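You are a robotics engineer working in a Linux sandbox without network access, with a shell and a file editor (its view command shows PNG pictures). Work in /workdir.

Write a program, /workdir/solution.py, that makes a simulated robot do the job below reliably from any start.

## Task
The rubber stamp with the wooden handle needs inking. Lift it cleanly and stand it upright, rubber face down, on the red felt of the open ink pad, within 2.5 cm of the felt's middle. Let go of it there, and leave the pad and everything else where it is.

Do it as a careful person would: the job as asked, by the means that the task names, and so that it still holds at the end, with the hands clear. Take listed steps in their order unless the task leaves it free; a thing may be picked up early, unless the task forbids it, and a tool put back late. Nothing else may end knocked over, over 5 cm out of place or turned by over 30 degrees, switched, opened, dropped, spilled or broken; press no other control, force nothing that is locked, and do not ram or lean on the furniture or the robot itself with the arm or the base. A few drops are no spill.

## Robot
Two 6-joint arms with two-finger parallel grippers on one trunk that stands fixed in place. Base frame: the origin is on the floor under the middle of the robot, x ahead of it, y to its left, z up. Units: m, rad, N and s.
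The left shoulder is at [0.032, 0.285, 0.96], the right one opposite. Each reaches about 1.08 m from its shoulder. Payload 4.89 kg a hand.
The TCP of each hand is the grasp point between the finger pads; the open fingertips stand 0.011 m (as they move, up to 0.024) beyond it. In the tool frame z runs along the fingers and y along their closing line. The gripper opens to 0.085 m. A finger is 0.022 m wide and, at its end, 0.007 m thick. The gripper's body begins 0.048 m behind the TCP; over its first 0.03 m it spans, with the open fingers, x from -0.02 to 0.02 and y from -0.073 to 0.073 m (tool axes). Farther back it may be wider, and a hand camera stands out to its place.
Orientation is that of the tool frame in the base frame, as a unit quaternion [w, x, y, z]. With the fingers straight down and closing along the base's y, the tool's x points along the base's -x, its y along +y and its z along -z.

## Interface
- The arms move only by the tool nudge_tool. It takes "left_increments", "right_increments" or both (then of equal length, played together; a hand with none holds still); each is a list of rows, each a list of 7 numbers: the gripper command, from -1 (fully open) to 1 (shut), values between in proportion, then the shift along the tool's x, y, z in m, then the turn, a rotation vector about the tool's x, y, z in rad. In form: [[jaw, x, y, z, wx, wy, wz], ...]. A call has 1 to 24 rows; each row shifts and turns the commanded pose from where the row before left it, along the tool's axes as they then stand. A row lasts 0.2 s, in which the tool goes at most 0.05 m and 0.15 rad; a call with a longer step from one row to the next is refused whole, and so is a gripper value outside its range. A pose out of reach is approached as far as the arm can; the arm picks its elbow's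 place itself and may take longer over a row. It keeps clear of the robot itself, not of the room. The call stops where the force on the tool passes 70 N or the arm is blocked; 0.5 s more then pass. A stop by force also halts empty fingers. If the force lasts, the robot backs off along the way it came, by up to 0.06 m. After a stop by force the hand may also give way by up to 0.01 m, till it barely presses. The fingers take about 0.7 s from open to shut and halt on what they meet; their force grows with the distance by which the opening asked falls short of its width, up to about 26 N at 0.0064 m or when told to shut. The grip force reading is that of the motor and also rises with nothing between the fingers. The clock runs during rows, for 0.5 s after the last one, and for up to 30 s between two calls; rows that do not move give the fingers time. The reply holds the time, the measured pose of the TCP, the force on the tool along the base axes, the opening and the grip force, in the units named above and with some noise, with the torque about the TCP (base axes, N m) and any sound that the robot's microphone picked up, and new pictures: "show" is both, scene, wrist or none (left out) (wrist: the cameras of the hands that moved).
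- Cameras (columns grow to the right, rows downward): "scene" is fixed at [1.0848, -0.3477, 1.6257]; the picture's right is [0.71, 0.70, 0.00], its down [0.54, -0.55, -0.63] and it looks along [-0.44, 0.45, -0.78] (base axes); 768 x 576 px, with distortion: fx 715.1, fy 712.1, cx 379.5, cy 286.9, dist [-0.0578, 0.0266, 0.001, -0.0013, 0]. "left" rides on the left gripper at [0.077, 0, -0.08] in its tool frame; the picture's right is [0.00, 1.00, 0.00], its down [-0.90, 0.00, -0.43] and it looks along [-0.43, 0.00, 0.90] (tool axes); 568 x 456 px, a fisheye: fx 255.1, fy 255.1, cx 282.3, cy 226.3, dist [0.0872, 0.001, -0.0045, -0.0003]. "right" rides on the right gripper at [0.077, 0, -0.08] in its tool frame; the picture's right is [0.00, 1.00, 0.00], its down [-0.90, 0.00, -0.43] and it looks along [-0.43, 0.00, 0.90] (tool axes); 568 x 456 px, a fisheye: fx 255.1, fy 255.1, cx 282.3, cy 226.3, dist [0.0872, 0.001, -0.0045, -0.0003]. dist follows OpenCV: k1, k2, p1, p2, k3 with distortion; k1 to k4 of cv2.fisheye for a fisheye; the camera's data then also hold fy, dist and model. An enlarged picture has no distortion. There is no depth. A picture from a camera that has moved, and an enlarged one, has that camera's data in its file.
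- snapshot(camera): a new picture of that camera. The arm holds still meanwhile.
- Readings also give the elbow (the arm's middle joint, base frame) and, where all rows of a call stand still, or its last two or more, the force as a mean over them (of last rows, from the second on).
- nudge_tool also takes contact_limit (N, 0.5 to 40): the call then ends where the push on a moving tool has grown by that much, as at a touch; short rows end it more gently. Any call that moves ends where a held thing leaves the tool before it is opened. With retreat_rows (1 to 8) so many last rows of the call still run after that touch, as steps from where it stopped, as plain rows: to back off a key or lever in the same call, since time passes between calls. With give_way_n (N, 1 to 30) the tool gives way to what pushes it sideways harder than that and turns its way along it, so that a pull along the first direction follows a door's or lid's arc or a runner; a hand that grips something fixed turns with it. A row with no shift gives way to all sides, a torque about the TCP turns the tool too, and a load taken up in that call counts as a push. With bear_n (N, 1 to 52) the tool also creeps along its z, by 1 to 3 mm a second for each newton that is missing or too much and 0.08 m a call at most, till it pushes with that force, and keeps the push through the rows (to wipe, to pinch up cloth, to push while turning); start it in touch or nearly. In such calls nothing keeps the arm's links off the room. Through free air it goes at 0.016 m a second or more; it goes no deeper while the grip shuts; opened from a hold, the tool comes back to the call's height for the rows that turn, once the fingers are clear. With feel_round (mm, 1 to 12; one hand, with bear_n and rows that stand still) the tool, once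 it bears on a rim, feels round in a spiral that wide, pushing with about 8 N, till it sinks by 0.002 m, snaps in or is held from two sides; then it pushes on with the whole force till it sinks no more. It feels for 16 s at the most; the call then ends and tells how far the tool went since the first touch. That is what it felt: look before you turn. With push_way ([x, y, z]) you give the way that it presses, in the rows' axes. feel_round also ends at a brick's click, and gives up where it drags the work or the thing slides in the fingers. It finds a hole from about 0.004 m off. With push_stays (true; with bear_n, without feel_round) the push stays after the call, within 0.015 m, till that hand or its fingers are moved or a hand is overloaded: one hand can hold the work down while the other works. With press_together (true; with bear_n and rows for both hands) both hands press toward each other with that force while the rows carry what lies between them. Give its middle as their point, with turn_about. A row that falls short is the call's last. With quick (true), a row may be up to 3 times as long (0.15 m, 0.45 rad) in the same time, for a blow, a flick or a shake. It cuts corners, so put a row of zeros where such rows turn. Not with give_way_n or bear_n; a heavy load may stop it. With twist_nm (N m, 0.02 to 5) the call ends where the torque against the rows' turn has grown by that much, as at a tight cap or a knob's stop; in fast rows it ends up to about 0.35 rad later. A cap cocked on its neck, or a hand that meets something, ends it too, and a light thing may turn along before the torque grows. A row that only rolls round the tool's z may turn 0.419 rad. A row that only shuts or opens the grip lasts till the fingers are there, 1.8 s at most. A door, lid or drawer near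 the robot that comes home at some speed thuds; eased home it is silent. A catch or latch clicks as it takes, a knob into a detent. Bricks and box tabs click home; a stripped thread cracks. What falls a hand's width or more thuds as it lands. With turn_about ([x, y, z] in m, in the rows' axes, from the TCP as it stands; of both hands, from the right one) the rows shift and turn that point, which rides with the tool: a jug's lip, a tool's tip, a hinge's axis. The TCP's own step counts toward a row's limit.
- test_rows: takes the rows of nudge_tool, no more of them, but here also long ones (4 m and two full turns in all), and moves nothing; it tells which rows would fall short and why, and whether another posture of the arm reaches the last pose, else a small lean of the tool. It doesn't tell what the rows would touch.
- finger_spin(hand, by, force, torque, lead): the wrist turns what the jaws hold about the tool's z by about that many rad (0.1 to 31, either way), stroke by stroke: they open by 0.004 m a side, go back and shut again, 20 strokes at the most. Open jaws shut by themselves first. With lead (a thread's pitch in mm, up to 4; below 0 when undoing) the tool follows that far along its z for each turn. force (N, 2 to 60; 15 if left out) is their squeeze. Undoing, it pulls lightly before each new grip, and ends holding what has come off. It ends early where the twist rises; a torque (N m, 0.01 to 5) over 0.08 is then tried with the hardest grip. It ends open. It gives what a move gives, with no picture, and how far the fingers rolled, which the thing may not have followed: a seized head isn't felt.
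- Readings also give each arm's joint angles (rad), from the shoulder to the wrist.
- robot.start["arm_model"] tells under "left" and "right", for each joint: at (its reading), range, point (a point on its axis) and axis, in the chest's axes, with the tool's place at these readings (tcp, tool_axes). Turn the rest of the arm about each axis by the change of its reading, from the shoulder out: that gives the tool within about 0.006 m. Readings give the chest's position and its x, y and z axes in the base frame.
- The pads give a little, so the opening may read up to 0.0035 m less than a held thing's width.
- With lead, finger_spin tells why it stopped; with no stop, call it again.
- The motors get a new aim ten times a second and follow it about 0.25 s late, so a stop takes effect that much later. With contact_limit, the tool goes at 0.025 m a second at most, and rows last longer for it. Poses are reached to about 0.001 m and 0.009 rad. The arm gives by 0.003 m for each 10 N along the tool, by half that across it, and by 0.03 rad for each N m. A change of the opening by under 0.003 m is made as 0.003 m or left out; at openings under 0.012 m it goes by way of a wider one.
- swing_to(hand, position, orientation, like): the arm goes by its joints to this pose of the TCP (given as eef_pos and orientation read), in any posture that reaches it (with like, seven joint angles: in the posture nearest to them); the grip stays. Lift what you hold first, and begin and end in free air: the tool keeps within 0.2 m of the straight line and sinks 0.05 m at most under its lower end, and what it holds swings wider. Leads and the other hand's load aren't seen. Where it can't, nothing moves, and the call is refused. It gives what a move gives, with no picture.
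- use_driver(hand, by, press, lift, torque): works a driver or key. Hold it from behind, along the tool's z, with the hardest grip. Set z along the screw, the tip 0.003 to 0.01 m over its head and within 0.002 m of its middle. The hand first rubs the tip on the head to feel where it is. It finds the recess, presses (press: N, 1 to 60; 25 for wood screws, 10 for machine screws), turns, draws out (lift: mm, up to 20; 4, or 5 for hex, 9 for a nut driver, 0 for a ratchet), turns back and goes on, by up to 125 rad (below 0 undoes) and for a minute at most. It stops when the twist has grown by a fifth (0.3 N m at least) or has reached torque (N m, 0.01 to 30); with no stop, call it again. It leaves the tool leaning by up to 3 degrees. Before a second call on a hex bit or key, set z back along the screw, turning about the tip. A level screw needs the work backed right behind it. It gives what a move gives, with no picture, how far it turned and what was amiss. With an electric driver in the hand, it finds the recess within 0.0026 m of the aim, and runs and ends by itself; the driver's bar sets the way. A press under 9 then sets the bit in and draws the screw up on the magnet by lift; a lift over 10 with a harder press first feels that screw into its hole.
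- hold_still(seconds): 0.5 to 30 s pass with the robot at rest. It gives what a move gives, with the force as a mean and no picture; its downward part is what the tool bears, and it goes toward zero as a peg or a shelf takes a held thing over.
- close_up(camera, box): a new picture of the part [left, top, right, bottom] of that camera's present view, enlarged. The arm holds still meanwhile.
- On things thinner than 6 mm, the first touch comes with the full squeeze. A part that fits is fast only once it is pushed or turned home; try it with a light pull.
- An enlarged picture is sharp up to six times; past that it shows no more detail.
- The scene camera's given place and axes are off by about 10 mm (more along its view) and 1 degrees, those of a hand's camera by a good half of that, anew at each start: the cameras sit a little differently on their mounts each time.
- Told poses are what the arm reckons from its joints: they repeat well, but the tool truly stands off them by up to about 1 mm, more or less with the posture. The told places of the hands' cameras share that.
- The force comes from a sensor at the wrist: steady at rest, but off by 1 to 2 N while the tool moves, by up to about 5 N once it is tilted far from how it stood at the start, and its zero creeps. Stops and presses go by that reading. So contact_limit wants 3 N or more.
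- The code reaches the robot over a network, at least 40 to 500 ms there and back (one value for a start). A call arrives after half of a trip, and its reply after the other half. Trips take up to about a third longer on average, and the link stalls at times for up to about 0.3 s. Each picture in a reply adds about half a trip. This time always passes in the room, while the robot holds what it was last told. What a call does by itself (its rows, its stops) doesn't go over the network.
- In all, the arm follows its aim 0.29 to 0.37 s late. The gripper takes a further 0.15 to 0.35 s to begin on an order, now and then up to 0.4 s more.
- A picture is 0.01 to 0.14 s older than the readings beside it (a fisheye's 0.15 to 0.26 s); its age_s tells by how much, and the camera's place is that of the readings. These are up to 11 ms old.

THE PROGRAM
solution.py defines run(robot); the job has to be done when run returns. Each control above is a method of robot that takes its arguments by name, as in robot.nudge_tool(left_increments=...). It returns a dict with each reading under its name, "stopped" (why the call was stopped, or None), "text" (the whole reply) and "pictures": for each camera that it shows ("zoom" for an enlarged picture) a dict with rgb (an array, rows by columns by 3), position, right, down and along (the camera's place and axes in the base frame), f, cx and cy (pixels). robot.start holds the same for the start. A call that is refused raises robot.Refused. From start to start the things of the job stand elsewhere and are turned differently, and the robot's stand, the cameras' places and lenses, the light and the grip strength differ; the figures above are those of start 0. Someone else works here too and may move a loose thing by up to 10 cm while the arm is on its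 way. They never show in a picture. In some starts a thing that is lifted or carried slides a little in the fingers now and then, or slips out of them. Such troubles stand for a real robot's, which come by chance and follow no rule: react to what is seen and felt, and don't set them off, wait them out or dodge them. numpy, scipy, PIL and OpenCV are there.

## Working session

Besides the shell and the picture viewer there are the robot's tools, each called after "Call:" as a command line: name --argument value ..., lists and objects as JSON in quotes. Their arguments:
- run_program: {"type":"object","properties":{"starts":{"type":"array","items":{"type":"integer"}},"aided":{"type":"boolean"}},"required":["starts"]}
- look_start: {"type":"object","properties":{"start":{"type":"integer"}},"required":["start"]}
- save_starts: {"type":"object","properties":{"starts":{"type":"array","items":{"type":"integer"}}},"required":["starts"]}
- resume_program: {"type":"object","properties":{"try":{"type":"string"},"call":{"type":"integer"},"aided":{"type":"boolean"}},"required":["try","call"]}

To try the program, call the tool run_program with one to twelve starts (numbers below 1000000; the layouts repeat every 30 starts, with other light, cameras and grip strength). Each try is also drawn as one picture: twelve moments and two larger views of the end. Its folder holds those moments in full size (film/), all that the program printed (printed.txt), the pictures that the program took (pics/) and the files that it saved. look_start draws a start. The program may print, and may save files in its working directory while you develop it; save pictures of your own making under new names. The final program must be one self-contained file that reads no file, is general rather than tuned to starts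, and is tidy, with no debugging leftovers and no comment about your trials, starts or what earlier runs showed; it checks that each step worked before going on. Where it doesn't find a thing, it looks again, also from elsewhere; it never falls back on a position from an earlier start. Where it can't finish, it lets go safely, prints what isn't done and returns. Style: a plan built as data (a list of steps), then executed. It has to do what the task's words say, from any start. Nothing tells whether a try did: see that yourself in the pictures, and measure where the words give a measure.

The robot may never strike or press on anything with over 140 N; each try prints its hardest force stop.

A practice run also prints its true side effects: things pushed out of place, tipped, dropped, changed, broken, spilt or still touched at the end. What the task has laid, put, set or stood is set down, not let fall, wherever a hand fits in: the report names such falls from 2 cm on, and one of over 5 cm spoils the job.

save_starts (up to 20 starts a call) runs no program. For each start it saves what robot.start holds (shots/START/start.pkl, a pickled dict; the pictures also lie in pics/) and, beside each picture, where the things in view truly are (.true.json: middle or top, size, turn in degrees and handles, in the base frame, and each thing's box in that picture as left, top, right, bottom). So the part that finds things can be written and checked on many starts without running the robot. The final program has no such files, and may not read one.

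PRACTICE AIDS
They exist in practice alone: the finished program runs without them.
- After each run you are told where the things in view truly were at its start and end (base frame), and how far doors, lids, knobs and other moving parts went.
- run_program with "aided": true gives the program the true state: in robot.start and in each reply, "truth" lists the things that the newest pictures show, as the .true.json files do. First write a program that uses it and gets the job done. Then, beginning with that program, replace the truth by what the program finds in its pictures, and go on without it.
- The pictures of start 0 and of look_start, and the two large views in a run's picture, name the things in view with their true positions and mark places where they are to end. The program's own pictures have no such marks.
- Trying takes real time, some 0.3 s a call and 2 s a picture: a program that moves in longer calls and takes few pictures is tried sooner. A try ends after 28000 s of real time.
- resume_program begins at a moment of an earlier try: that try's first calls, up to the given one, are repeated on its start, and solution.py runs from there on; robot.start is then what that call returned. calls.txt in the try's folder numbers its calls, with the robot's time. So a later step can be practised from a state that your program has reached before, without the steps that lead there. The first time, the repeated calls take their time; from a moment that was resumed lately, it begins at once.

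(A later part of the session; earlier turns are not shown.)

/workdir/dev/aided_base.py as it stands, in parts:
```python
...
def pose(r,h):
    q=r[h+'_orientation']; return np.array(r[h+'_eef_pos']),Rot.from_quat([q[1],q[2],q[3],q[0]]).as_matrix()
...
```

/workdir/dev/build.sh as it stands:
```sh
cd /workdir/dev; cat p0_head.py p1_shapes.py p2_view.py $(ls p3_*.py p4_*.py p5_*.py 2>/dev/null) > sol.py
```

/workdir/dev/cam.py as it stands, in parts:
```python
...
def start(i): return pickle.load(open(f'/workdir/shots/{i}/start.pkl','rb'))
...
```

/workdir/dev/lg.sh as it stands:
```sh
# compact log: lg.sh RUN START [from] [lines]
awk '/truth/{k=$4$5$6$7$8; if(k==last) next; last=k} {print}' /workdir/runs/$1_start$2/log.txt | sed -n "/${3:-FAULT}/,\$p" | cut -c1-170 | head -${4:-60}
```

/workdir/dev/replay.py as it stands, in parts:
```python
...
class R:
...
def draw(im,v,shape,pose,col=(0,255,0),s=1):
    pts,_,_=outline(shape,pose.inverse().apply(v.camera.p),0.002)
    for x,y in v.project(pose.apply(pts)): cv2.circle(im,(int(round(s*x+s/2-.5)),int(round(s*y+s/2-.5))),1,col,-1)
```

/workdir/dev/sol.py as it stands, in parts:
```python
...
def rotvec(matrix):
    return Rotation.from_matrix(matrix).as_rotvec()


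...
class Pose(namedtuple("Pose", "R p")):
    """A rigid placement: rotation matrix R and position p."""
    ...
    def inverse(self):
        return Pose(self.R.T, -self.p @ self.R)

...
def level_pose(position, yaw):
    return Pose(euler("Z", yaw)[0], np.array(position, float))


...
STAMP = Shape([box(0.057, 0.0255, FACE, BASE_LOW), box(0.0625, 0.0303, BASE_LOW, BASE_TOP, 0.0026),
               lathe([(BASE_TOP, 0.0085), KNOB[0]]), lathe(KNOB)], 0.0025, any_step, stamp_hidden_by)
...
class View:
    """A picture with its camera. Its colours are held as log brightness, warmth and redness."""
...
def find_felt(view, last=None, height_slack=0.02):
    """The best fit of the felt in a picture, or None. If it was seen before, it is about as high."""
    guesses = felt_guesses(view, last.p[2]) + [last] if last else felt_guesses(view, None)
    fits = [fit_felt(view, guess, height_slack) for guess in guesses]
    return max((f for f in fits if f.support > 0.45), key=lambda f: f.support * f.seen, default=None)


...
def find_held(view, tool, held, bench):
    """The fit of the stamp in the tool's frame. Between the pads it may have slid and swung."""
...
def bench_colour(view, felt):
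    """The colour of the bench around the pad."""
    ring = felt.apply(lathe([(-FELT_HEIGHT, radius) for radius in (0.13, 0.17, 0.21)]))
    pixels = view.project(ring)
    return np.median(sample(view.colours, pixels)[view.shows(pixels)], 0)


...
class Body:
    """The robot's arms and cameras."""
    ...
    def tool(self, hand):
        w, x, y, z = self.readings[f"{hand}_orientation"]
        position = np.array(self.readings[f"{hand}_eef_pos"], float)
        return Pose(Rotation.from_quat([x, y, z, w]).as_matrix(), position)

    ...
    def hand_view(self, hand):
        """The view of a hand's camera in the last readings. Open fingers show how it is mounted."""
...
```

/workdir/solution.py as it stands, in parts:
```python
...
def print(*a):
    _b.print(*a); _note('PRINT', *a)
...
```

```bash
cd /workdir/dev; sh build.sh; cp sol.py ../solution.py; cd ..; grep -nE "open\(|pickle|truth|_note|FAULT|import " solution.py; grep -n "#" solution.py | cut -c1-150; python3 -c "import solution; print('imports fine')"; md5sum solution.py; wc -l solution.py
```

```text
8:from collections import namedtuple
9:from contextlib import suppress
10:from copy import copy
11:from functools import lru_cache
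13:import cv2
14:import numpy as np
15:from scipy.spatial.transform import Rotation, Slerp
24:# ------------------------------------------------------------------ geometry
107:# ------------------------------------------------------------------ shapes
161:# The stamp's frame has its origin in the middle of the knob, z up the handle and x along the base.
168:# The ways in which it may be turned when at rest: standing, fallen over, or propped on something.
173:# The felt's frame has its origin in the middle of its top, x along it and y toward the open lid.
184:# The corners of the space in which things are looked for.
188:# ------------------------------------------------------------------ pictures
344:# ------------------------------------------------------------------ finding things
588:# ------------------------------------------------------------------ the arm and the room it needs
714:# ------------------------------------------------------------------ choosing what to do
716:# A hand's possible grips, as tool poses in the stamp's frame, with their costs.
718:# One grip, and the pose at which it leaves the stamp: on the felt (final) or on the bench.
721:# Where the stamp can be held: by the knob, else by an end of its base. strictness tells to which of
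722:# the stamp's axes the closing line has to be square; keep_off is what the hand must not touch.
728:# The room that the gripping hand takes along the tool's z: z, half its size in x, half its size in y.
732:# The ways in which the stamp can be left on the bench between two grips: standing, or on a side.
861:# ------------------------------------------------------------------ moving and looking
863:# Paces: the longest shift (m) and turn (degrees) of one row.
865:TOUCH, BUMP = 4.0, 8.0  # forces (N) that end a move
946:# ------------------------------------------------------------------ the steps of the job
948:# Poses from which the hands look over the bench: x, z, tilt and inward turn.
957:        self.hand = None  # the hand that is at work over the bench
959:        self.tints = {}  # the bench's colour in each camera
960:        self.stamp = None  # where the stamp is thought to be
961:        self.held = None  # the stamp in the tool's frame, while it is held
962:        self.transfer = None  # how the stamp is to be gripped, and where it is to be set down
963:        self.stood = False  # whether the stamp was set down gently since it was last gripped
966:    # -------- getting about
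989:    # -------- finding the things
1069:    # -------- taking the stamp
1107:        self.held.p[1] = grip.inverse().p[1]  # the fingers centre what they take
1127:    # -------- setting it down
1190:    # -------- after a setback
1209:# ------------------------------------------------------------------ the plan
imports fine
2be8b798a92605e1e80842ed409230b1  solution.py
1275 solution.py
```

Call:
run_program --starts '[100,101,102,103,104,105,106,107,108,109]'

```text
start 100: the program ran to its end; ended at 94 s after 35 calls; force stops 0; side effects: none; picture: runs/018_start100/film.png
truly, at the start (base frame, m): rubber stamp middle [0.832, -0.13, 0.919], turned 0.0 degrees; ink pad top [0.98, -0.143, 0.864], turned 16.0 degrees; half-lap joint sample middle [0.832, -0.13, 0.865], turned 90.0 degrees
truly, at the end (base frame, m): rubber stamp middle [0.975, -0.144, 0.903], turned 15.0 degrees; ink pad top [0.98, -0.143, 0.864], turned 16.0 degrees; ink pad middle [0.97, -0.108, 0.858], turned 16.0 degrees; half-lap joint sample middle [0.832, -0.13, 0.865], turned 90.0 degrees; inspection card middle [1.3, -0.1, 0.851], turned 0.0 degrees
truly, parts that move: strapping machine switch switch turns from 0 (shut) to 90 (open) degrees: -0 at the start, -0 to -0 on the way, -0 at the end
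Done: the stamp stands on the middle of the felt.

start 101: the program ran to its end; ended at 83 s after 34 calls; force stops 0; side effects: none; picture: runs/018_start101/film.png
truly, at the start (base frame, m): rubber stamp middle [0.87, 0.053, 0.919], turned 0.0 degrees; ink pad top [0.975, 0.256, 0.864], turned 126.0 degrees; thickness gauge lever middle [0.979, 0.398, 1.226], turned to -0.0 degrees (shut 0.0, open 70.0); thickness gauge probe middle [1.01, 0.45, 1.123], slid to -0.0 (shut 0.0, open 0.07)
truly, at the end (base frame, m): rubber stamp middle [0.975, 0.256, 0.903], turned -54.0 degrees; ink pad top [0.975, 0.256, 0.864], turned 126.0 degrees; thickness gauge lever middle [0.979, 0.398, 1.226], turned to -0.0 degrees (shut 0.0, open 70.0); thickness gauge probe middle [1.01, 0.45, 1.123], slid to -0.0 (shut 0.0, open 0.07); ink pad middle [0.946, 0.235, 0.858], turned 126.0 degrees; half-lap joint sample middle [0.87, 0.053, 0.865], turned 90.0 degrees; thickness gauge switch switch middle [0.939, 0.685, 0.892], turned to -0.0 degrees (shut 0.0, open 90.0)
truly, parts that move: thickness gauge lever turns from 0 (shut) to 70 (open) degrees: -0 at the start, -0 to -0 on the way, -0 at the end; thickness gauge probe slides from 0 (shut) to 70 (open) mm: -0 at the start, -0 to -0 on the way, -0 at the end; thickness gauge switch switch turns from 0 (shut) to 90 (open) degrees: -0 at the start, -0 to -0 on the way, -0 at the end
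Done: the stamp stands on the middle of the felt.

start 102: the program ran to its end; ended at 71 s after 32 calls; force stops 0; side effects: none; picture: runs/018_start102/film.png
truly, at the start (base frame, m): rubber stamp middle [0.923, -0.08, 0.919], turned 0.0 degrees; ink pad top [1.035, -0.072, 0.864], turned 174.0 degrees
truly, at the end (base frame, m): rubber stamp middle [1.034, -0.072, 0.903], turned -6.0 degrees; ink pad top [1.035, -0.072, 0.864], turned 174.0 degrees; half-lap joint sample middle [0.923, -0.08, 0.865], turned 90.0 degrees; ink pad middle [1.031, -0.108, 0.858], turned 174.0 degrees; inspection card middle [1.2, -0.05, 0.851], turned 0.0 degrees
truly, parts that move: thickness gauge lever turns from 0 (shut) to 70 (open) degrees: -0 at the start, -0 to -0 on the way, -0 at the end
Done: the stamp stands on the middle of the felt.

start 103: the program ran to its end; ended at 82 s after 35 calls; force stops 0; side effects: none; picture: runs/018_start103/film.png
truly, at the start (base frame, m): rubber stamp middle [0.897, -0.13, 0.919], turned 0.0 degrees; ink pad top [0.939, 0.206, 0.864], turned -123.0 degrees; half-lap joint sample middle [0.897, -0.13, 0.865], turned 90.0 degrees
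truly, at the end (base frame, m): rubber stamp middle [0.937, 0.204, 0.903], turned 57.0 degrees; ink pad top [0.939, 0.206, 0.864], turned -123.0 degrees; ink pad middle [0.969, 0.186, 0.858], turned -123.0 degrees; thickness gauge lever middle [1.079, 0.348, 1.226], turned to -0.0 degrees (shut 0.0, open 70.0); thickness gauge probe middle [1.11, 0.4, 1.123], slid to -0.0 (shut 0.0, open 0.07); half-lap joint sample middle [0.897, -0.13, 0.865], turned 90.0 degrees
truly, parts that move: thickness gauge probe slides from 0 (shut) to 70 (open) mm: -0 at the start, -0 to -0 on the way, -0 at the end; thickness gauge lever turns from 0 (shut) to 70 (open) degrees: -0 at the start, -0 to -0 on the way, -0 at the end; thickness gauge switch switch turns from 0 (shut) to 90 (open) degrees: -0 at the start, -0 to -0 on the way, -0 at the end
Done: the stamp stands on the middle of the felt.

start 104: the program ran to its end; ended at 78 s after 34 calls; force stops 0; side effects: none; picture: runs/018_start104/film.png
truly, at the start (base frame, m): rubber stamp middle [0.87, 0.026, 0.919], turned 0.0 degrees; ink pad top [0.838, 0.289, 0.864], turned 21.0 degrees; ink pad middle [0.825, 0.323, 0.858], turned 21.0 degrees; half-lap joint sample middle [0.87, 0.026, 0.865], turned 90.0 degrees
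truly, at the end (base frame, m): rubber stamp middle [0.837, 0.289, 0.903], turned 20.0 degrees; ink pad top [0.838, 0.289, 0.864], turned 21.0 degrees; ink pad middle [0.825, 0.323, 0.858], turned 21.0 degrees; thickness gauge probe middle [1.01, 0.45, 1.123], slid to -0.0 (shut 0.0, open 0.07); thickness gauge lever middle [0.979, 0.398, 1.226], turned to -0.0 degrees (shut 0.0, open 70.0); half-lap joint sample middle [0.87, 0.026, 0.865], turned 90.0 degrees; thickness gauge switch switch middle [0.939, 0.685, 0.892], turned to -0.0 degrees (shut 0.0, open 90.0)
truly, parts that move: thickness gauge lever turns from 0 (shut) to 70 (open) degrees: -0 at the start, -0 to -0 on the way, -0 at the end; thickness gauge probe slides from 0 (shut) to 70 (open) mm: -0 at the start, -0 to -0 on the way, -0 at the end; thickness gauge switch switch turns from 0 (shut) to 90 (open) degrees: -0 at the start, -0 to -0 on the way, -0 at the end
Done: the stamp stands on the middle of the felt.

start 105: the program ran to its end; ended at 77 s after 32 calls; force stops 0; side effects: none; picture: runs/018_start105/film.png
truly, at the start (base frame, m): rubber stamp middle [0.978, -0.08, 0.919], turned 0.0 degrees; ink pad top [0.793, 0.191, 0.864], turned -129.0 degrees; half-lap joint sample middle [0.978, -0.08, 0.865], turned 90.0 degrees; ink pad middle [0.821, 0.168, 0.858], turned -129.0 degrees
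truly, at the end (base frame, m): rubber stamp middle [0.792, 0.19, 0.903], turned 52.0 degrees; ink pad top [0.793, 0.191, 0.864], turned -128.0 degrees; ink pad middle [0.821, 0.168, 0.858], turned -128.0 degrees; half-lap joint sample middle [0.978, -0.08, 0.865], turned 90.0 degrees; thickness gauge lever middle [1.029, 0.398, 1.226], turned to -0.0 degrees (shut 0.0, open 70.0); thickness gauge probe middle [1.06, 0.45, 1.123], slid to -0.0 (shut 0.0, open 0.07)
truly, parts that move: thickness gauge lever turns from 0 (shut) to 70 (open) degrees: -0 at the start, -0 to -0 on the way, -0 at the end; thickness gauge probe slides from 0 (shut) to 70 (open) mm: -0 at the start, -0 to -0 on the way, -0 at the end
Done: the stamp stands on the middle of the felt.

start 106: the program ran to its end; ended at 91 s after 36 calls; force stops 0; side effects: none; picture: runs/018_start106/film.png
truly, at the start (base frame, m): rubber stamp middle [0.805, -0.13, 0.919], turned 0.0 degrees; ink pad top [0.763, 0.155, 0.864], turned 31.0 degrees; ink pad middle [0.744, 0.186, 0.858], turned 31.0 degrees; half-lap joint sample middle [0.805, -0.13, 0.865], turned 90.0 degrees
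truly, at the end (base frame, m): rubber stamp middle [0.764, 0.154, 0.903], turned 32.0 degrees; ink pad top [0.763, 0.155, 0.864], turned 31.0 degrees; ink pad middle [0.744, 0.186, 0.858], turned 31.0 degrees; thickness gauge lever middle [0.979, 0.348, 1.226], turned to -0.0 degrees (shut 0.0, open 70.0); half-lap joint sample middle [0.805, -0.13, 0.865], turned 90.0 degrees; thickness gauge probe middle [1.01, 0.4, 1.123], slid to -0.0 (shut 0.0, open 0.07)
truly, parts that move: thickness gauge probe slides from 0 (shut) to 70 (open) mm: -0 at the start, -0 to -0 on the way, -0 at the end; thickness gauge lever turns from 0 (shut) to 70 (open) degrees: -0 at the start, -0 to -0 on the way, -0 at the end
Done: the stamp stands on the middle of the felt.

start 107: the program ran to its end; ended at 116 s after 51 calls; force stops 0; side effects: none; picture: runs/018_start107/film.png
truly, at the start (base frame, m): rubber stamp middle [0.838, -0.08, 0.919], turned 0.0 degrees; ink pad top [1.05, -0.036, 0.864], turned 3.0 degrees
truly, at the end (base frame, m): rubber stamp middle [1.048, -0.037, 0.903], turned -3.0 degrees; ink pad top [1.05, -0.036, 0.864], turned 3.0 degrees; half-lap joint sample middle [0.838, -0.08, 0.865], turned 90.0 degrees; ink pad middle [1.048, 0.0, 0.858], turned 3.0 degrees; inspection card middle [1.25, -0.05, 0.851], turned 0.0 degrees
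truly, parts that move: strapping machine switch switch turns from 0 (shut) to 90 (open) degrees: -0 at the start, -0 to -0 on the way, -0 at the end
Setback in the step to carry the stamp: stopped in row 9 (right hand): the held thing left the tool.
Done: the stamp stands on the middle of the felt.

start 108: the program ran to its end; ended at 75 s after 32 calls; force stops 0; side effects: none; picture: runs/018_start108/film.png
truly, at the start (base frame, m): rubber stamp middle [0.903, -0.13, 0.919], turned 0.0 degrees; ink pad top [1.021, 0.173, 0.864], turned 94.0 degrees; ink pad middle [0.985, 0.17, 0.858], turned 94.0 degrees
truly, at the end (base frame, m): rubber stamp middle [1.02, 0.172, 0.903], turned 88.0 degrees; ink pad top [1.021, 0.173, 0.864], turned 94.0 degrees; ink pad middle [0.985, 0.17, 0.858], turned 94.0 degrees; thickness gauge lever middle [1.079, 0.348, 1.226], turned to -0.0 degrees (shut 0.0, open 70.0); thickness gauge probe middle [1.11, 0.4, 1.123], slid to -0.0 (shut 0.0, open 0.07); half-lap joint sample middle [0.903, -0.13, 0.865], turned 90.0 degrees
truly, parts that move: thickness gauge lever turns from 0 (shut) to 70 (open) degrees: -0 at the start, -0 to -0 on the way, -0 at the end; thickness gauge probe slides from 0 (shut) to 70 (open) mm: -0 at the start, -0 to -0 on the way, -0 at the end
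Done: the stamp stands on the middle of the felt.

start 109: the program ran to its end; ended at 78 s after 34 calls; force stops 0; side effects: none; picture: runs/018_start109/film.png
truly, at the start (base frame, m): rubber stamp middle [1.065, -0.08, 0.919], turned 0.0 degrees; ink pad top [0.941, 0.144, 0.864], turned -47.0 degrees
truly, at the end (base frame, m): rubber stamp middle [0.939, 0.144, 0.903], turned -35.0 degrees; ink pad top [0.941, 0.144, 0.864], turned -47.0 degrees; ink pad middle [0.968, 0.169, 0.858], turned -47.0 degrees; half-lap joint sample middle [1.065, -0.08, 0.865], turned 90.0 degrees; thickness gauge lever middle [1.029, 0.398, 1.226], turned to -0.0 degrees (shut 0.0, open 70.0); thickness gauge probe middle [1.06, 0.45, 1.123], slid to -0.0 (shut 0.0, open 0.07)
truly, parts that move: thickness gauge lever turns from 0 (shut) to 70 (open) degrees: -0 at the start, -0 to -0 on the way, -0 at the end; thickness gauge probe slides from 0 (shut) to 70 (open) mm: -0 at the start, -0 to -0 on the way, -0 at the end
Done: the stamp stands on the middle of the felt.
```

View /workdir/runs/018_start107/film.png

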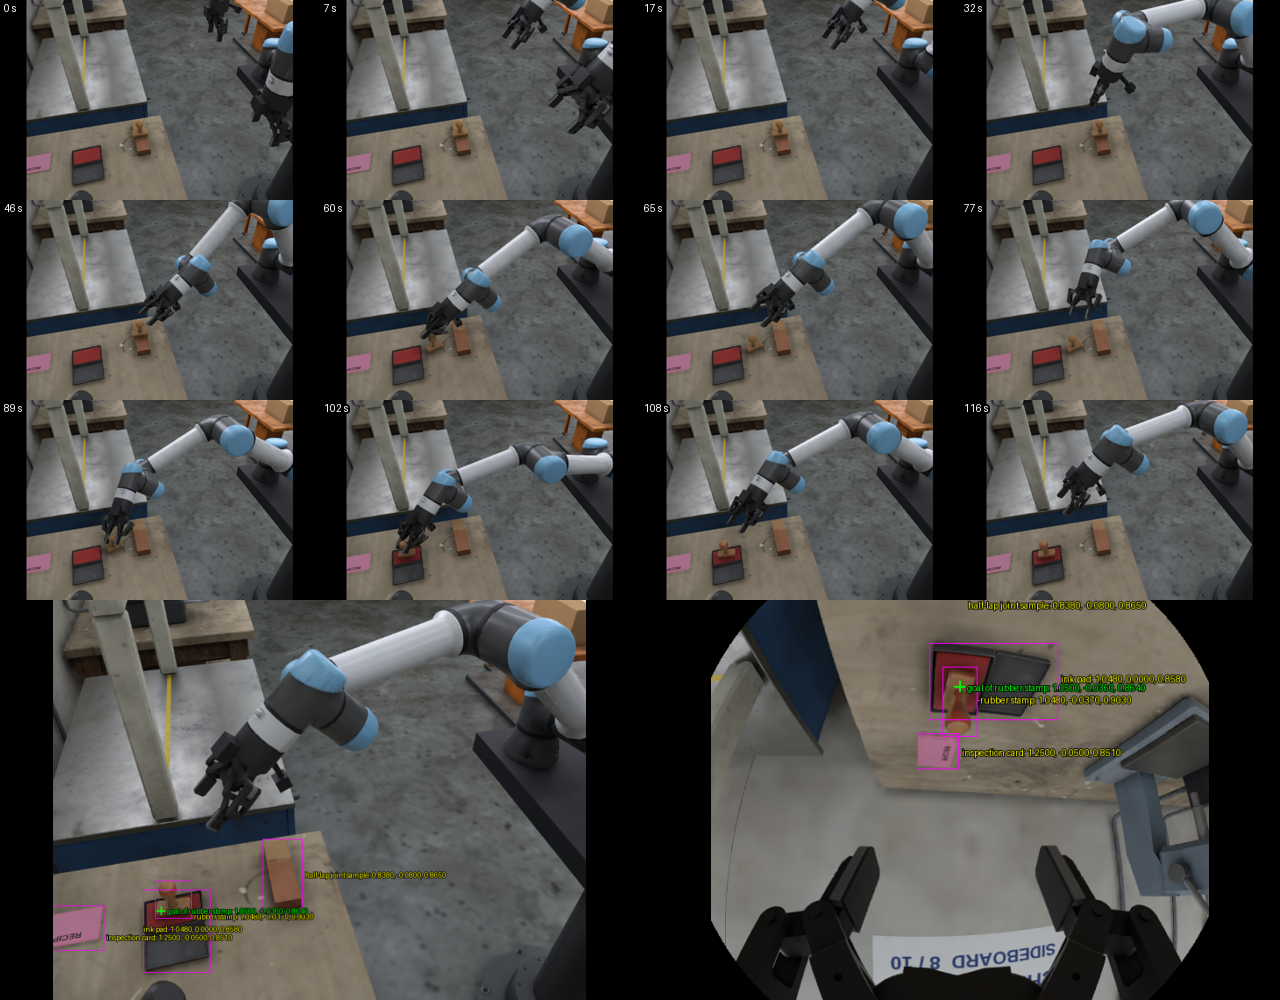

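Call:
run_program --starts '[110,111,112,113,114,115,116,117,118,119]'

```text
start 110: the program ran to its end; ended at 88 s after 34 calls; force stops 0; side effects: none; picture: runs/019_start110/film.png
truly, at the start (base frame, m): rubber stamp middle [0.943, -0.08, 0.919], turned 0.0 degrees; ink pad top [0.838, -0.023, 0.864], turned 108.0 degrees; strapping machine switch switch middle [0.699, -0.47, 0.72], turned to -0.0 degrees (shut 0.0, open 90.0); ink pad middle [0.804, -0.034, 0.858], turned 108.0 degrees
truly, at the end (base frame, m): rubber stamp middle [0.84, -0.022, 0.903], turned -71.0 degrees; ink pad top [0.838, -0.023, 0.864], turned 108.0 degrees; ink pad middle [0.804, -0.034, 0.858], turned 108.0 degrees; half-lap joint sample middle [0.943, -0.08, 0.865], turned 90.0 degrees; inspection card middle [1.2, -0.05, 0.851], turned 0.0 degrees
truly, parts that move: strapping machine switch switch turns from 0 (shut) to 90 (open) degrees: -0 at the start, -0 to -0 on the way, -0 at the end; thickness gauge lever turns from 0 (shut) to 70 (open) degrees: -0 at the start, -0 to -0 on the way, -0 at the end
Done: the stamp stands on the middle of the felt.

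start 111: the program ran to its end; ended at 92 s after 33 calls; force stops 0; side effects: none; picture: runs/019_start111/film.png
truly, at the start (base frame, m): rubber stamp middle [0.876, -0.03, 0.919], turned 0.0 degrees; ink pad top [0.976, 0.333, 0.864], turned 180.0 degrees; thickness gauge lever middle [1.029, 0.448, 1.226], turned to -0.0 degrees (shut 0.0, open 70.0); thickness gauge probe middle [1.06, 0.5, 1.123], slid to -0.0 (shut 0.0, open 0.07); ink pad middle [0.976, 0.297, 0.858], turned 180.0 degrees
truly, at the end (base frame, m): rubber stamp middle [0.974, 0.333, 0.903], turned 1.0 degrees; ink pad top [0.976, 0.333, 0.864], turned 180.0 degrees; thickness gauge lever middle [1.029, 0.448, 1.226], turned to -0.0 degrees (shut 0.0, open 70.0); ink pad middle [0.976, 0.297, 0.858], turned 180.0 degrees; thickness gauge probe middle [1.06, 0.5, 1.123], slid to -0.0 (shut 0.0, open 0.07); half-lap joint sample middle [0.876, -0.03, 0.865], turned 90.0 degrees
truly, parts that move: thickness gauge lever turns from 0 (shut) to 70 (open) degrees: -0 at the start, -0 to -0 on the way, -0 at the end; thickness gauge probe slides from 0 (shut) to 70 (open) mm: -0 at the start, -0 to -0 on the way, -0 at the end; thickness gauge switch switch turns from 0 (shut) to 90 (open) degrees: -0 at the start, -0 to -0 on the way, -0 at the end
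Done: the stamp stands on the middle of the felt.

start 112: the program ran to its end; ended at 78 s after 33 calls; force stops 0; side effects: none; picture: runs/019_start112/film.png
truly, at the start (base frame, m): rubber stamp middle [0.956, -0.08, 0.919], turned 0.0 degrees; ink pad top [0.805, 0.048, 0.864], turned 113.0 degrees; ink pad middle [0.772, 0.034, 0.858], turned 113.0 degrees; thickness gauge probe middle [1.01, 0.45, 1.123], slid to -0.0 (shut 0.0, open 0.07); strapping machine switch switch middle [0.699, -0.47, 0.72], turned to -0.0 degrees (shut 0.0, open 90.0); half-lap joint sample middle [0.956, -0.08, 0.865], turned 90.0 degrees
truly, at the end (base frame, m): rubber stamp middle [0.817, 0.049, 0.903], turned 113.0 degrees; ink pad top [0.805, 0.048, 0.864], turned 113.0 degrees; ink pad middle [0.772, 0.034, 0.858], turned 113.0 degrees; half-lap joint sample middle [0.956, -0.08, 0.865], turned 90.0 degrees; thickness gauge lever middle [0.979, 0.398, 1.226], turned to -0.0 degrees (shut 0.0, open 70.0)
truly, parts that move: thickness gauge probe slides from 0 (shut) to 70 (open) mm: -0 at the start, -0 to -0 on the way, -0 at the end; strapping machine switch switch turns from 0 (shut) to 90 (open) degrees: -0 at the start, -0 to -0 on the way, -0 at the end; thickness gauge lever turns from 0 (shut) to 70 (open) degrees: -0 at the start, -0 to -0 on the way, -0 at the end
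Done: the stamp stands on the middle of the felt.

start 113: the program ran to its end; ended at 81 s after 32 calls; force stops 0; side effects: none; picture: runs/019_start113/film.png
truly, at the start (base frame, m): rubber stamp middle [0.959, -0.08, 0.919], turned 0.0 degrees; ink pad top [0.838, 0.212, 0.864], turned 128.0 degrees; ink pad middle [0.809, 0.19, 0.858], turned 128.0 degrees
truly, at the end (base frame, m): rubber stamp middle [0.837, 0.214, 0.903], turned -52.0 degrees; ink pad top [0.838, 0.212, 0.864], turned 128.0 degrees; ink pad middle [0.809, 0.19, 0.858], turned 128.0 degrees; thickness gauge lever middle [0.979, 0.398, 1.226], turned to -0.0 degrees (shut 0.0, open 70.0); thickness gauge probe middle [1.01, 0.45, 1.123], slid to -0.0 (shut 0.0, open 0.07); half-lap joint sample middle [0.959, -0.08, 0.865], turned 90.0 degrees
truly, parts that move: thickness gauge lever turns from 0 (shut) to 70 (open) degrees: -0 at the start, -0 to -0 on the way, -0 at the end; thickness gauge probe slides from 0 (shut) to 70 (open) mm: -0 at the start, -0 to -0 on the way, -0 at the end; thickness gauge switch switch turns from 0 (shut) to 90 (open) degrees: -0 at the start, -0 to -0 on the way, -0 at the end
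Done: the stamp stands on the middle of the felt.

start 114: the program ran to its end; ended at 74 s after 32 calls; force stops 0; side effects: none; picture: runs/019_start114/film.png
truly, at the start (base frame, m): rubber stamp middle [1.021, -0.13, 0.919], turned 0.0 degrees; ink pad top [0.906, -0.115, 0.864], turned 70.0 degrees; strapping machine switch switch middle [0.699, -0.52, 0.72], turned to -0.0 degrees (shut 0.0, open 90.0); ink pad middle [0.872, -0.103, 0.858], turned 70.0 degrees
truly, at the end (base frame, m): rubber stamp middle [0.905, -0.117, 0.903], turned 71.0 degrees; ink pad top [0.906, -0.115, 0.864], turned 70.0 degrees; ink pad middle [0.872, -0.103, 0.858], turned 70.0 degrees; half-lap joint sample middle [1.021, -0.13, 0.865], turned 90.0 degrees; inspection card middle [1.2, -0.1, 0.851], turned 0.0 degrees
truly, parts that move: strapping machine switch switch turns from 0 (shut) to 90 (open) degrees: -0 at the start, -0 to -0 on the way, -0 at the end; thickness gauge lever turns from 0 (shut) to 70 (open) degrees: -0 at the start, -0 to -0 on the way, -0 at the end; thickness gauge probe slides from 0 (shut) to 70 (open) mm: -0 at the start, -0 to -0 on the way, -0 at the end
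Done: the stamp stands on the middle of the felt.

start 115: the program ran to its end; ended at 71 s after 32 calls; force stops 0; side effects: none; picture: runs/019_start115/film.png
truly, at the start (base frame, m): rubber stamp middle [0.848, -0.13, 0.919], turned 0.0 degrees; ink pad top [0.826, 0.085, 0.864], turned -35.0 degrees; half-lap joint sample middle [0.848, -0.13, 0.865], turned 90.0 degrees; ink pad middle [0.847, 0.115, 0.858], turned -35.0 degrees; strapping machine switch switch middle [0.749, -0.52, 0.72], turned to -0.0 degrees (shut 0.0, open 90.0)
truly, at the end (base frame, m): rubber stamp middle [0.826, 0.086, 0.903], turned -34.0 degrees; ink pad top [0.826, 0.085, 0.864], turned -35.0 degrees; ink pad middle [0.847, 0.115, 0.858], turned -35.0 degrees; half-lap joint sample middle [0.848, -0.13, 0.865], turned 90.0 degrees; thickness gauge lever middle [1.029, 0.348, 1.226], turned to -0.0 degrees (shut 0.0, open 70.0); thickness gauge probe middle [1.06, 0.4, 1.123], slid to -0.0 (shut 0.0, open 0.07)
truly, parts that move: strapping machine switch switch turns from 0 (shut) to 90 (open) degrees: -0 at the start, -0 to -0 on the way, -0 at the end; thickness gauge lever turns from 0 (shut) to 70 (open) degrees: -0 at the start, -0 to -0 on the way, -0 at the end; thickness gauge probe slides from 0 (shut) to 70 (open) mm: -0 at the start, -0 to -0 on the way, -0 at the end
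Done: the stamp stands on the middle of the felt.

start 116: the program ran to its end; ended at 86 s after 33 calls; force stops 0; side effects: none; picture: runs/019_start116/film.png
truly, at the start (base frame, m): rubber stamp middle [0.815, -0.13, 0.919], turned 0.0 degrees; ink pad top [0.824, 0.274, 0.864], turned -50.0 degrees; ink pad middle [0.852, 0.297, 0.858], turned -50.0 degrees; half-lap joint sample middle [0.815, -0.13, 0.865], turned 90.0 degrees
truly, at the end (base frame, m): rubber stamp middle [0.824, 0.274, 0.903], turned 131.0 degrees; ink pad top [0.824, 0.274, 0.864], turned -50.0 degrees; ink pad middle [0.852, 0.297, 0.858], turned -50.0 degrees; thickness gauge lever middle [1.029, 0.348, 1.226], turned to -0.0 degrees (shut 0.0, open 70.0); thickness gauge probe middle [1.06, 0.4, 1.123], slid to -0.0 (shut 0.0, open 0.07); thickness gauge switch switch middle [0.989, 0.635, 0.892], turned to -0.0 degrees (shut 0.0, open 90.0)
truly, parts that move: thickness gauge lever turns from 0 (shut) to 70 (open) degrees: -0 at the start, -0 to -0 on the way, -0 at the end; thickness gauge probe slides from 0 (shut) to 70 (open) mm: -0 at the start, -0 to -0 on the way, -0 at the end; thickness gauge switch switch turns from 0 (shut) to 90 (open) degrees: -0 at the start, -0 to -0 on the way, -0 at the end
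Done: the stamp stands on the middle of the felt.

start 117: the program ran to its end; ended at 94 s after 36 calls; force stops 0; side effects: none; picture: runs/019_start117/film.png
truly, at the start (base frame, m): rubber stamp middle [0.73, -0.08, 0.919], turned 0.0 degrees; ink pad top [0.744, 0.336, 0.864], turned -113.0 degrees; ink pad middle [0.777, 0.322, 0.858], turned -113.0 degrees; half-lap joint sample middle [0.73, -0.08, 0.865], turned 90.0 degrees; thickness gauge probe middle [1.01, 0.45, 1.123], slid to -0.0 (shut 0.0, open 0.07)
truly, at the end (base frame, m): rubber stamp middle [0.744, 0.336, 0.903], turned -113.0 degrees; ink pad top [0.744, 0.336, 0.864], turned -113.0 degrees; ink pad middle [0.777, 0.322, 0.858], turned -113.0 degrees; thickness gauge lever middle [0.979, 0.398, 1.226], turned to -0.0 degrees (shut 0.0, open 70.0); thickness gauge probe middle [1.01, 0.45, 1.123], slid to -0.0 (shut 0.0, open 0.07); half-lap joint sample middle [0.73, -0.08, 0.865], turned 90.0 degrees
truly, parts that move: thickness gauge probe slides from 0 (shut) to 70 (open) mm: -0 at the start, -0 to -0 on the way, -0 at the end; thickness gauge lever turns from 0 (shut) to 70 (open) degrees: -0 at the start, -0 to -0 on the way, -0 at the end; thickness gauge switch switch turns from 0 (shut) to 90 (open) degrees: -0 at the start, -0 to -0 on the way, -0 at the end; strapping machine switch switch turns from 0 (shut) to 90 (open) degrees: -0 at the start, -0 to -0 on the way, -0 at the end
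Done: the stamp stands on the middle of the felt.

start 118: the program ran to its end; ended at 74 s after 32 calls; force stops 0; side effects: none; picture: runs/019_start118/film.png
truly, at the start (base frame, m): rubber stamp middle [0.879, -0.03, 0.919], turned 0.0 degrees; ink pad top [0.791, 0.272, 0.864], turned 15.0 degrees; half-lap joint sample middle [0.879, -0.03, 0.865], turned 90.0 degrees; ink pad middle [0.781, 0.307, 0.858], turned 15.0 degrees
truly, at the end (base frame, m): rubber stamp middle [0.791, 0.271, 0.903], turned 14.0 degrees; ink pad top [0.791, 0.272, 0.864], turned 15.0 degrees; ink pad middle [0.781, 0.307, 0.858], turned 15.0 degrees; half-lap joint sample middle [0.879, -0.03, 0.865], turned 90.0 degrees; thickness gauge lever middle [1.029, 0.448, 1.226], turned to -0.0 degrees (shut 0.0, open 70.0)
truly, parts that move: thickness gauge lever turns from 0 (shut) to 70 (open) degrees: -0 at the start, -0 to -0 on the way, -0 at the end; thickness gauge probe slides from 0 (shut) to 70 (open) mm: -0 at the start, -0 to -0 on the way, -0 at the end
Done: the stamp stands on the middle of the felt.

start 119: the program ran to its end; ended at 89 s after 33 calls; force stops 0; side effects: none; picture: runs/019_start119/film.png
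truly, at the start (base frame, m): rubber stamp middle [0.813, -0.08, 0.919], turned 0.0 degrees; ink pad top [0.999, -0.026, 0.864], turned -98.0 degrees; half-lap joint sample middle [0.813, -0.08, 0.865], turned 90.0 degrees
truly, at the end (base frame, m): rubber stamp middle [0.999, -0.026, 0.903], turned 84.0 degrees; ink pad top [0.999, -0.026, 0.864], turned -98.0 degrees; half-lap joint sample middle [0.813, -0.08, 0.865], turned 90.0 degrees; ink pad middle [1.035, -0.031, 0.858], turned -98.0 degrees; inspection card middle [1.2, -0.05, 0.851], turned 0.0 degrees
truly, parts that move: thickness gauge lever turns from 0 (shut) to 70 (open) degrees: -0 at the start, -0 to -0 on the way, -0 at the end
Done: the stamp stands on the middle of the felt.
```

```bash
cd /workdir/runs/019_start112; ls pics | grep png; cat calls.txt | cut -c1-140; cat printed.txt | cut -c1-200; python3 - <<'E'
import cv2,glob,numpy as np
fs=sorted(glob.glob('pics/*.png'))[-8:]
ims=[cv2.resize(cv2.imread(f),(426,342)) for f in fs]
for f,i in zip(fs,ims): cv2.putText(i,f[5:],(5,20),0,0.6,(0,255,255),2)
cv2.imwrite('/workdir/dev/m112.png',np.vstack([np.hstack(ims[:4]),np.hstack(ims[4:])]))
E
```

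```text
000_left.png
000_right.png
000_scene.png
002_left.png
005_right.png
006_scene.png
010_right.png
013_right.png
017_right.png
020_right.png
022_right.png
027_right.png
031_right.png
035_right.png
042_right.png
044_right.png
1 2.5 s nudge_tool
2 3.4 s nudge_tool
3 5.7 s nudge_tool
4 6.7 s nudge_tool
5 6.9 s snapshot
6 17.1 s nudge_tool
7 20.5 s nudge_tool
8 21.4 s nudge_tool
9 24.6 s nudge_tool
10 25.5 s nudge_tool
11 30.2 s nudge_tool
12 32.1 s nudge_tool
13 33.1 s nudge_tool
14 36.5 s nudge_tool
15 37.5 s nudge_tool
16 40.6 s nudge_tool
17 41.5 s nudge_tool
18 44.1 s nudge_tool
19 46.8 s nudge_tool
20 47.8 s nudge_tool
21 53.7 s nudge_tool
22 55.0 s nudge_tool
23 56.0 s nudge_tool
24 59.1 s nudge_tool
25 61.7 s nudge_tool
26 62.7 s nudge_tool
27 66.3 s nudge_tool
28 69.1 s nudge_tool
29 71.2 s nudge_tool
30 73.8 s nudge_tool
31 74.8 s nudge_tool
32 76.6 s nudge_tool
33 77.6 s nudge_tool
Done: the stamp stands on the middle of the felt.
```

View /workdir/dev/m112.png

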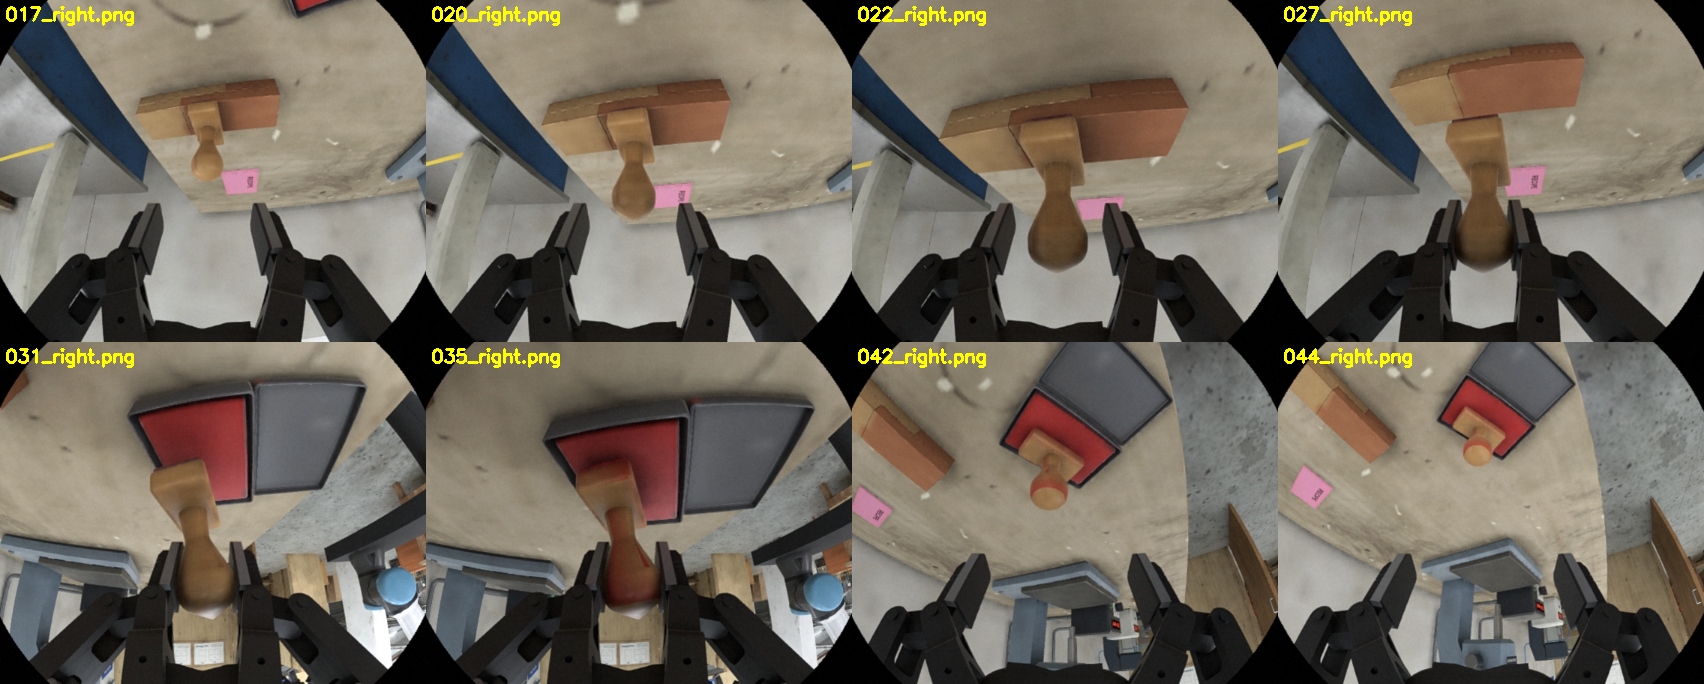

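```bash
cd /workdir/dev; cat replay.py; cat ../runs/019_start112/pics/031_right.json; ls ../runs/019_start112; cat > r112.py <<'E'
import json,sys,pickle,cv2,numpy as np
from sol import *
np.set_printoptions(precision=4,suppress=True,linewidth=200)
D='/workdir/runs/019_start112/pics/'
def pic(n):
    j=json.load(open(D+n+'.json')); j['rgb']=cv2.imread(D+n+'.png')[...,::-1]; return j
print({k:v for k,v in pic('000_right').items() if k!='rgb'})
E
python3 r112.py
```

```text
import pickle,sys
from sol import *
class R:
    class Refused(Exception): pass
def views(run,start):
    """(index, tag, name, view, reply) for all pictures of a try, with the mounts found as the program does"""
    L=pickle.load(open(f'/workdir/runs/{run}_start{start}/log.pkl','rb'))
    r=R(); r.start=L[0][1]; body=Body(r)
    for i,(tag,rep) in enumerate(L):
        for name,pic in rep['pictures'].items():
            if name=='scene': v=View(pic)
            else: body.readings=rep; v=body.hand_view(name)
            yield i,tag,name,v,rep
def draw(im,v,shape,pose,col=(0,255,0),s=1):
    pts,_,_=outline(shape,pose.inverse().apply(v.camera.p),0.002)
    for x,y in v.project(pose.apply(pts)): cv2.circle(im,(int(round(s*x+s/2-.5)),int(round(s*y+s/2-.5))),1,col,-1)
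{"position": [0.8317, -0.0585, 0.9672], "right": [-0.9706, -0.2403, 0.0144], "down": [-0.1083, 0.4889, 0.8656], "along": [-0.215, 0.8386, -0.5006], "f": 255.1, "cx": 282.3, "cy": 226.3, "fy": 255.1, "dist": [0.0872, 0.001, -0.0045, -0.0003], "model": "fisheye", "age_s": 0.211}calls.txt
film
film.png
pics
printed.txt
solution.py
{'position': [0.557, -0.2632, 1.1535], 'right': [-0.0021, 1.0, -0.001], 'down': [0.903, 0.0024, 0.4296], 'along': [0.4296, -0.0, -0.903], 'f': 255.1, 'cx': 282.3, 'cy': 226.3, 'fy': 255.1, 'dist': [0.0872, 0.001, -0.0045, -0.0003], 'model': 'fisheye', 'age_s': 0.231}
```

```bash
cd /workdir/dev; cp sol.py sol_v20.py; cat sol.py hook.py > ../solution.py
```

```text
(no output)
```

Call:
run_program --starts '[112]' --aided true

```text
start 112: the program ran to its end; ended at 76 s after 33 calls; force stops 0; side effects: none; picture: runs/020_start112/film.png
truly, at the start (base frame, m): rubber stamp middle [0.956, -0.08, 0.919], turned 0.0 degrees; ink pad top [0.805, 0.048, 0.864], turned 113.0 degrees; ink pad middle [0.772, 0.034, 0.858], turned 113.0 degrees; thickness gauge probe middle [1.01, 0.45, 1.123], slid to -0.0 (shut 0.0, open 0.07); strapping machine switch switch middle [0.699, -0.47, 0.72], turned to -0.0 degrees (shut 0.0, open 90.0); half-lap joint sample middle [0.956, -0.08, 0.865], turned 90.0 degrees
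truly, at the end (base frame, m): rubber stamp middle [0.805, 0.049, 0.903], turned 114.0 degrees; ink pad top [0.805, 0.048, 0.864], turned 113.0 degrees; ink pad middle [0.772, 0.034, 0.858], turned 113.0 degrees; half-lap joint sample middle [0.956, -0.08, 0.865], turned 90.0 degrees; thickness gauge lever middle [0.979, 0.398, 1.226], turned to -0.0 degrees (shut 0.0, open 70.0)
truly, parts that move: thickness gauge probe slides from 0 (shut) to 70 (open) mm: -0 at the start, -0 to -0 on the way, -0 at the end; strapping machine switch switch turns from 0 (shut) to 90 (open) degrees: -0 at the start, -0 to -0 on the way, -0 at the end; thickness gauge lever turns from 0 (shut) to 70 (open) degrees: -0 at the start, -0 to -0 on the way, -0 at the end
Done: the stamp stands on the middle of the felt.
```

```bash
cd /workdir; cp dev/sol_v20.py solution.py; sh dev/lg.sh 020 112 "grip the stamp" 40
```

```text
grip the stamp | call 18 t=44 cpu 0.0 | right [ 0.957 -0.081  0.939] az-11 t35 _ w0.0308 | stamp [ 0.957 -0.081  0.941] y0 t0
      call 19 truth [0.956, -0.08, 0.996] 0.0 0
      find_held [-0.001  0.001 -0.001] pitch 33.9 0.83
lift the stamp | call 20 t=48 cpu 0.3 | right [ 0.957 -0.081  0.993] az-11 t35 _ w0.0308 | stamp [ 0.957 -0.081  0.996] y0 t0
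      choose_transfer 7.0 right final=True rest [0.805 0.047 0.924] y114 t0 tool [0.806 0.047 0.923] az104 t34 _
      call 21 truth [0.812, 0.04, 0.947] 108.0 4
      call 22 truth [0.806, 0.045, 0.948] 114.0 4
      call 23 truth [0.807, 0.045, 0.948] 114.0 4
      find_held [-0.    -0.    -0.004] pitch 34.9 0.81
      find_felt [0.806 0.047 0.862] y114 t0 0.87/0.75
carry the stamp | call 23 t=56 cpu 0.5 | right [0.806 0.046 0.945] az105 t34 _ w0.0308 | stamp [0.806 0.046 0.946] y114 t0
      call 24 truth [0.805, 0.048, 0.948] 114.0 1
      call 25 STOP stopped in row 10 (right hand): the force on the tool changed by as much as was asked; the commanded pose now 
      call 25 truth [0.805, 0.048, 0.925] 114.0 1
      find_held [-0.001 -0.    -0.004] pitch 35.7 0.79
      find_felt [0.806 0.048 0.863] y113 t0 0.91/0.89
set the stamp down | call 26 t=62 cpu 0.6 | right [0.804 0.05  0.922] az99 t35 _ w0.0308 | stamp [0.805 0.048 0.926] y114 t0
      call 27 truth [0.805, 0.049, 0.925] 114.0 0
let go | call 27 t=64 cpu 0.0 | right [0.804 0.05  0.922] az99 t35 _ w0.0560 | stamp [0.805 0.048 0.926] y114 t0
withdraw | call 29 t=69 cpu 0.0 | right [ 0.813 -0.001  0.996] az99 t35 _ w0.0851 | stamp [0.805 0.048 0.926] y114 t0
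look over the bench | call 29 t=69 cpu 0.0 | right [ 0.813 -0.001  0.996] az99 t35 _ w0.0851 | stamp [0.805 0.048 0.926] y114 t0
      find_felt [0.805 0.046 0.862] y114 t0 0.70/1.00
look at the felt | call 31 t=73 cpu 0.4 | right [0.805 0.046 1.003] az60 t24 _ w0.0851 | stamp [0.805 0.048 0.926] y114 t0
      best_fit [0.803 0.046 0.927] y115 t1 0.73
look at the stamp | call 33 t=76 cpu 3.2 | right [0.804 0.046 1.066] az60 t24 _ w0.0851 | stamp [0.803 0.046 0.927] y115 t0
PRINT Done: the stamp stands on the middle of the felt.
```

```bash
cd /workdir/dev; export OMP_NUM_THREADS=1 OPENBLAS_NUM_THREADS=1; cat > r112.py <<'E'
import json,sys,pickle,cv2,numpy as np,time
from replay import *
np.set_printoptions(precision=4,suppress=True,linewidth=200)
D='/workdir/runs/019_start112/pics/'
def pic(n):
    j=json.load(open(D+n+'.json')); j['rgb']=cv2.imread(D+n+'.png')[...,::-1]; return j
L=pickle.load(open('/workdir/runs/020_start112/log.pkl','rb'))
r=R(); r.start=L[0][1]; body=Body(r)
told=body.tool('right').inverse()@View(r.start['pictures']['right']).camera
def view(n,w):
    p=pic(n); c=View(p).camera; c=Pose(Rotation.from_matrix(c.R).as_matrix(),c.p); T=c@Pose(Rotation.from_matrix(told.R).as_matrix(),told.p).inverse()
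    x,y,z,ww=Rotation.from_matrix(T.R).as_quat()
    body.readings={'right_orientation':[ww,x,y,z],'right_eef_pos':T.p,'right_grip_width':w,'pictures':{'right':p}}
    return body.hand_view('right'),T
v,T=view('005_right',0.0853)
felt=find_felt(v).pose; tint=bench_colour(v,felt)
view('010_right',0.0853); view('013_right',0.0853)
v,T=view('022_right',0.056)
held=T.inverse()@level_pose([0.956,-0.08,0.941],0)
if __name__=='__main__':
  ims=[]
  for n in ('027_right','031_right','035_right'):
    v,T=view(n,0.0308); t=time.time()
    f=find_held(v,T,held,tint)
    print(n,f and (f.support,f.pose.p,(T@f.pose).tilt,np.degrees(rotvec(f.pose.R@held.R.T))),time.time()-t)
    held=f.pose if f else held
    im=cv2.resize(cv2.imread(D+n+'.png'),None,fx=2,fy=2); draw(im,v,STAMP,T@held,s=2); ims.append(im[250:780,380:780])
  cv2.imwrite('m112.png',np.hstack(ims))
E
python3 r112.py
```

```text
027_right (np.float64(0.8056803502151243), array([ 0.0001, -0.0002, -0.0019]), np.float64(0.21453283247962987), array([0.3885, 0.1247, 0.28  ])) 0.28180360794067383
031_right None 1.461331844329834
035_right None 1.4507639408111572
```

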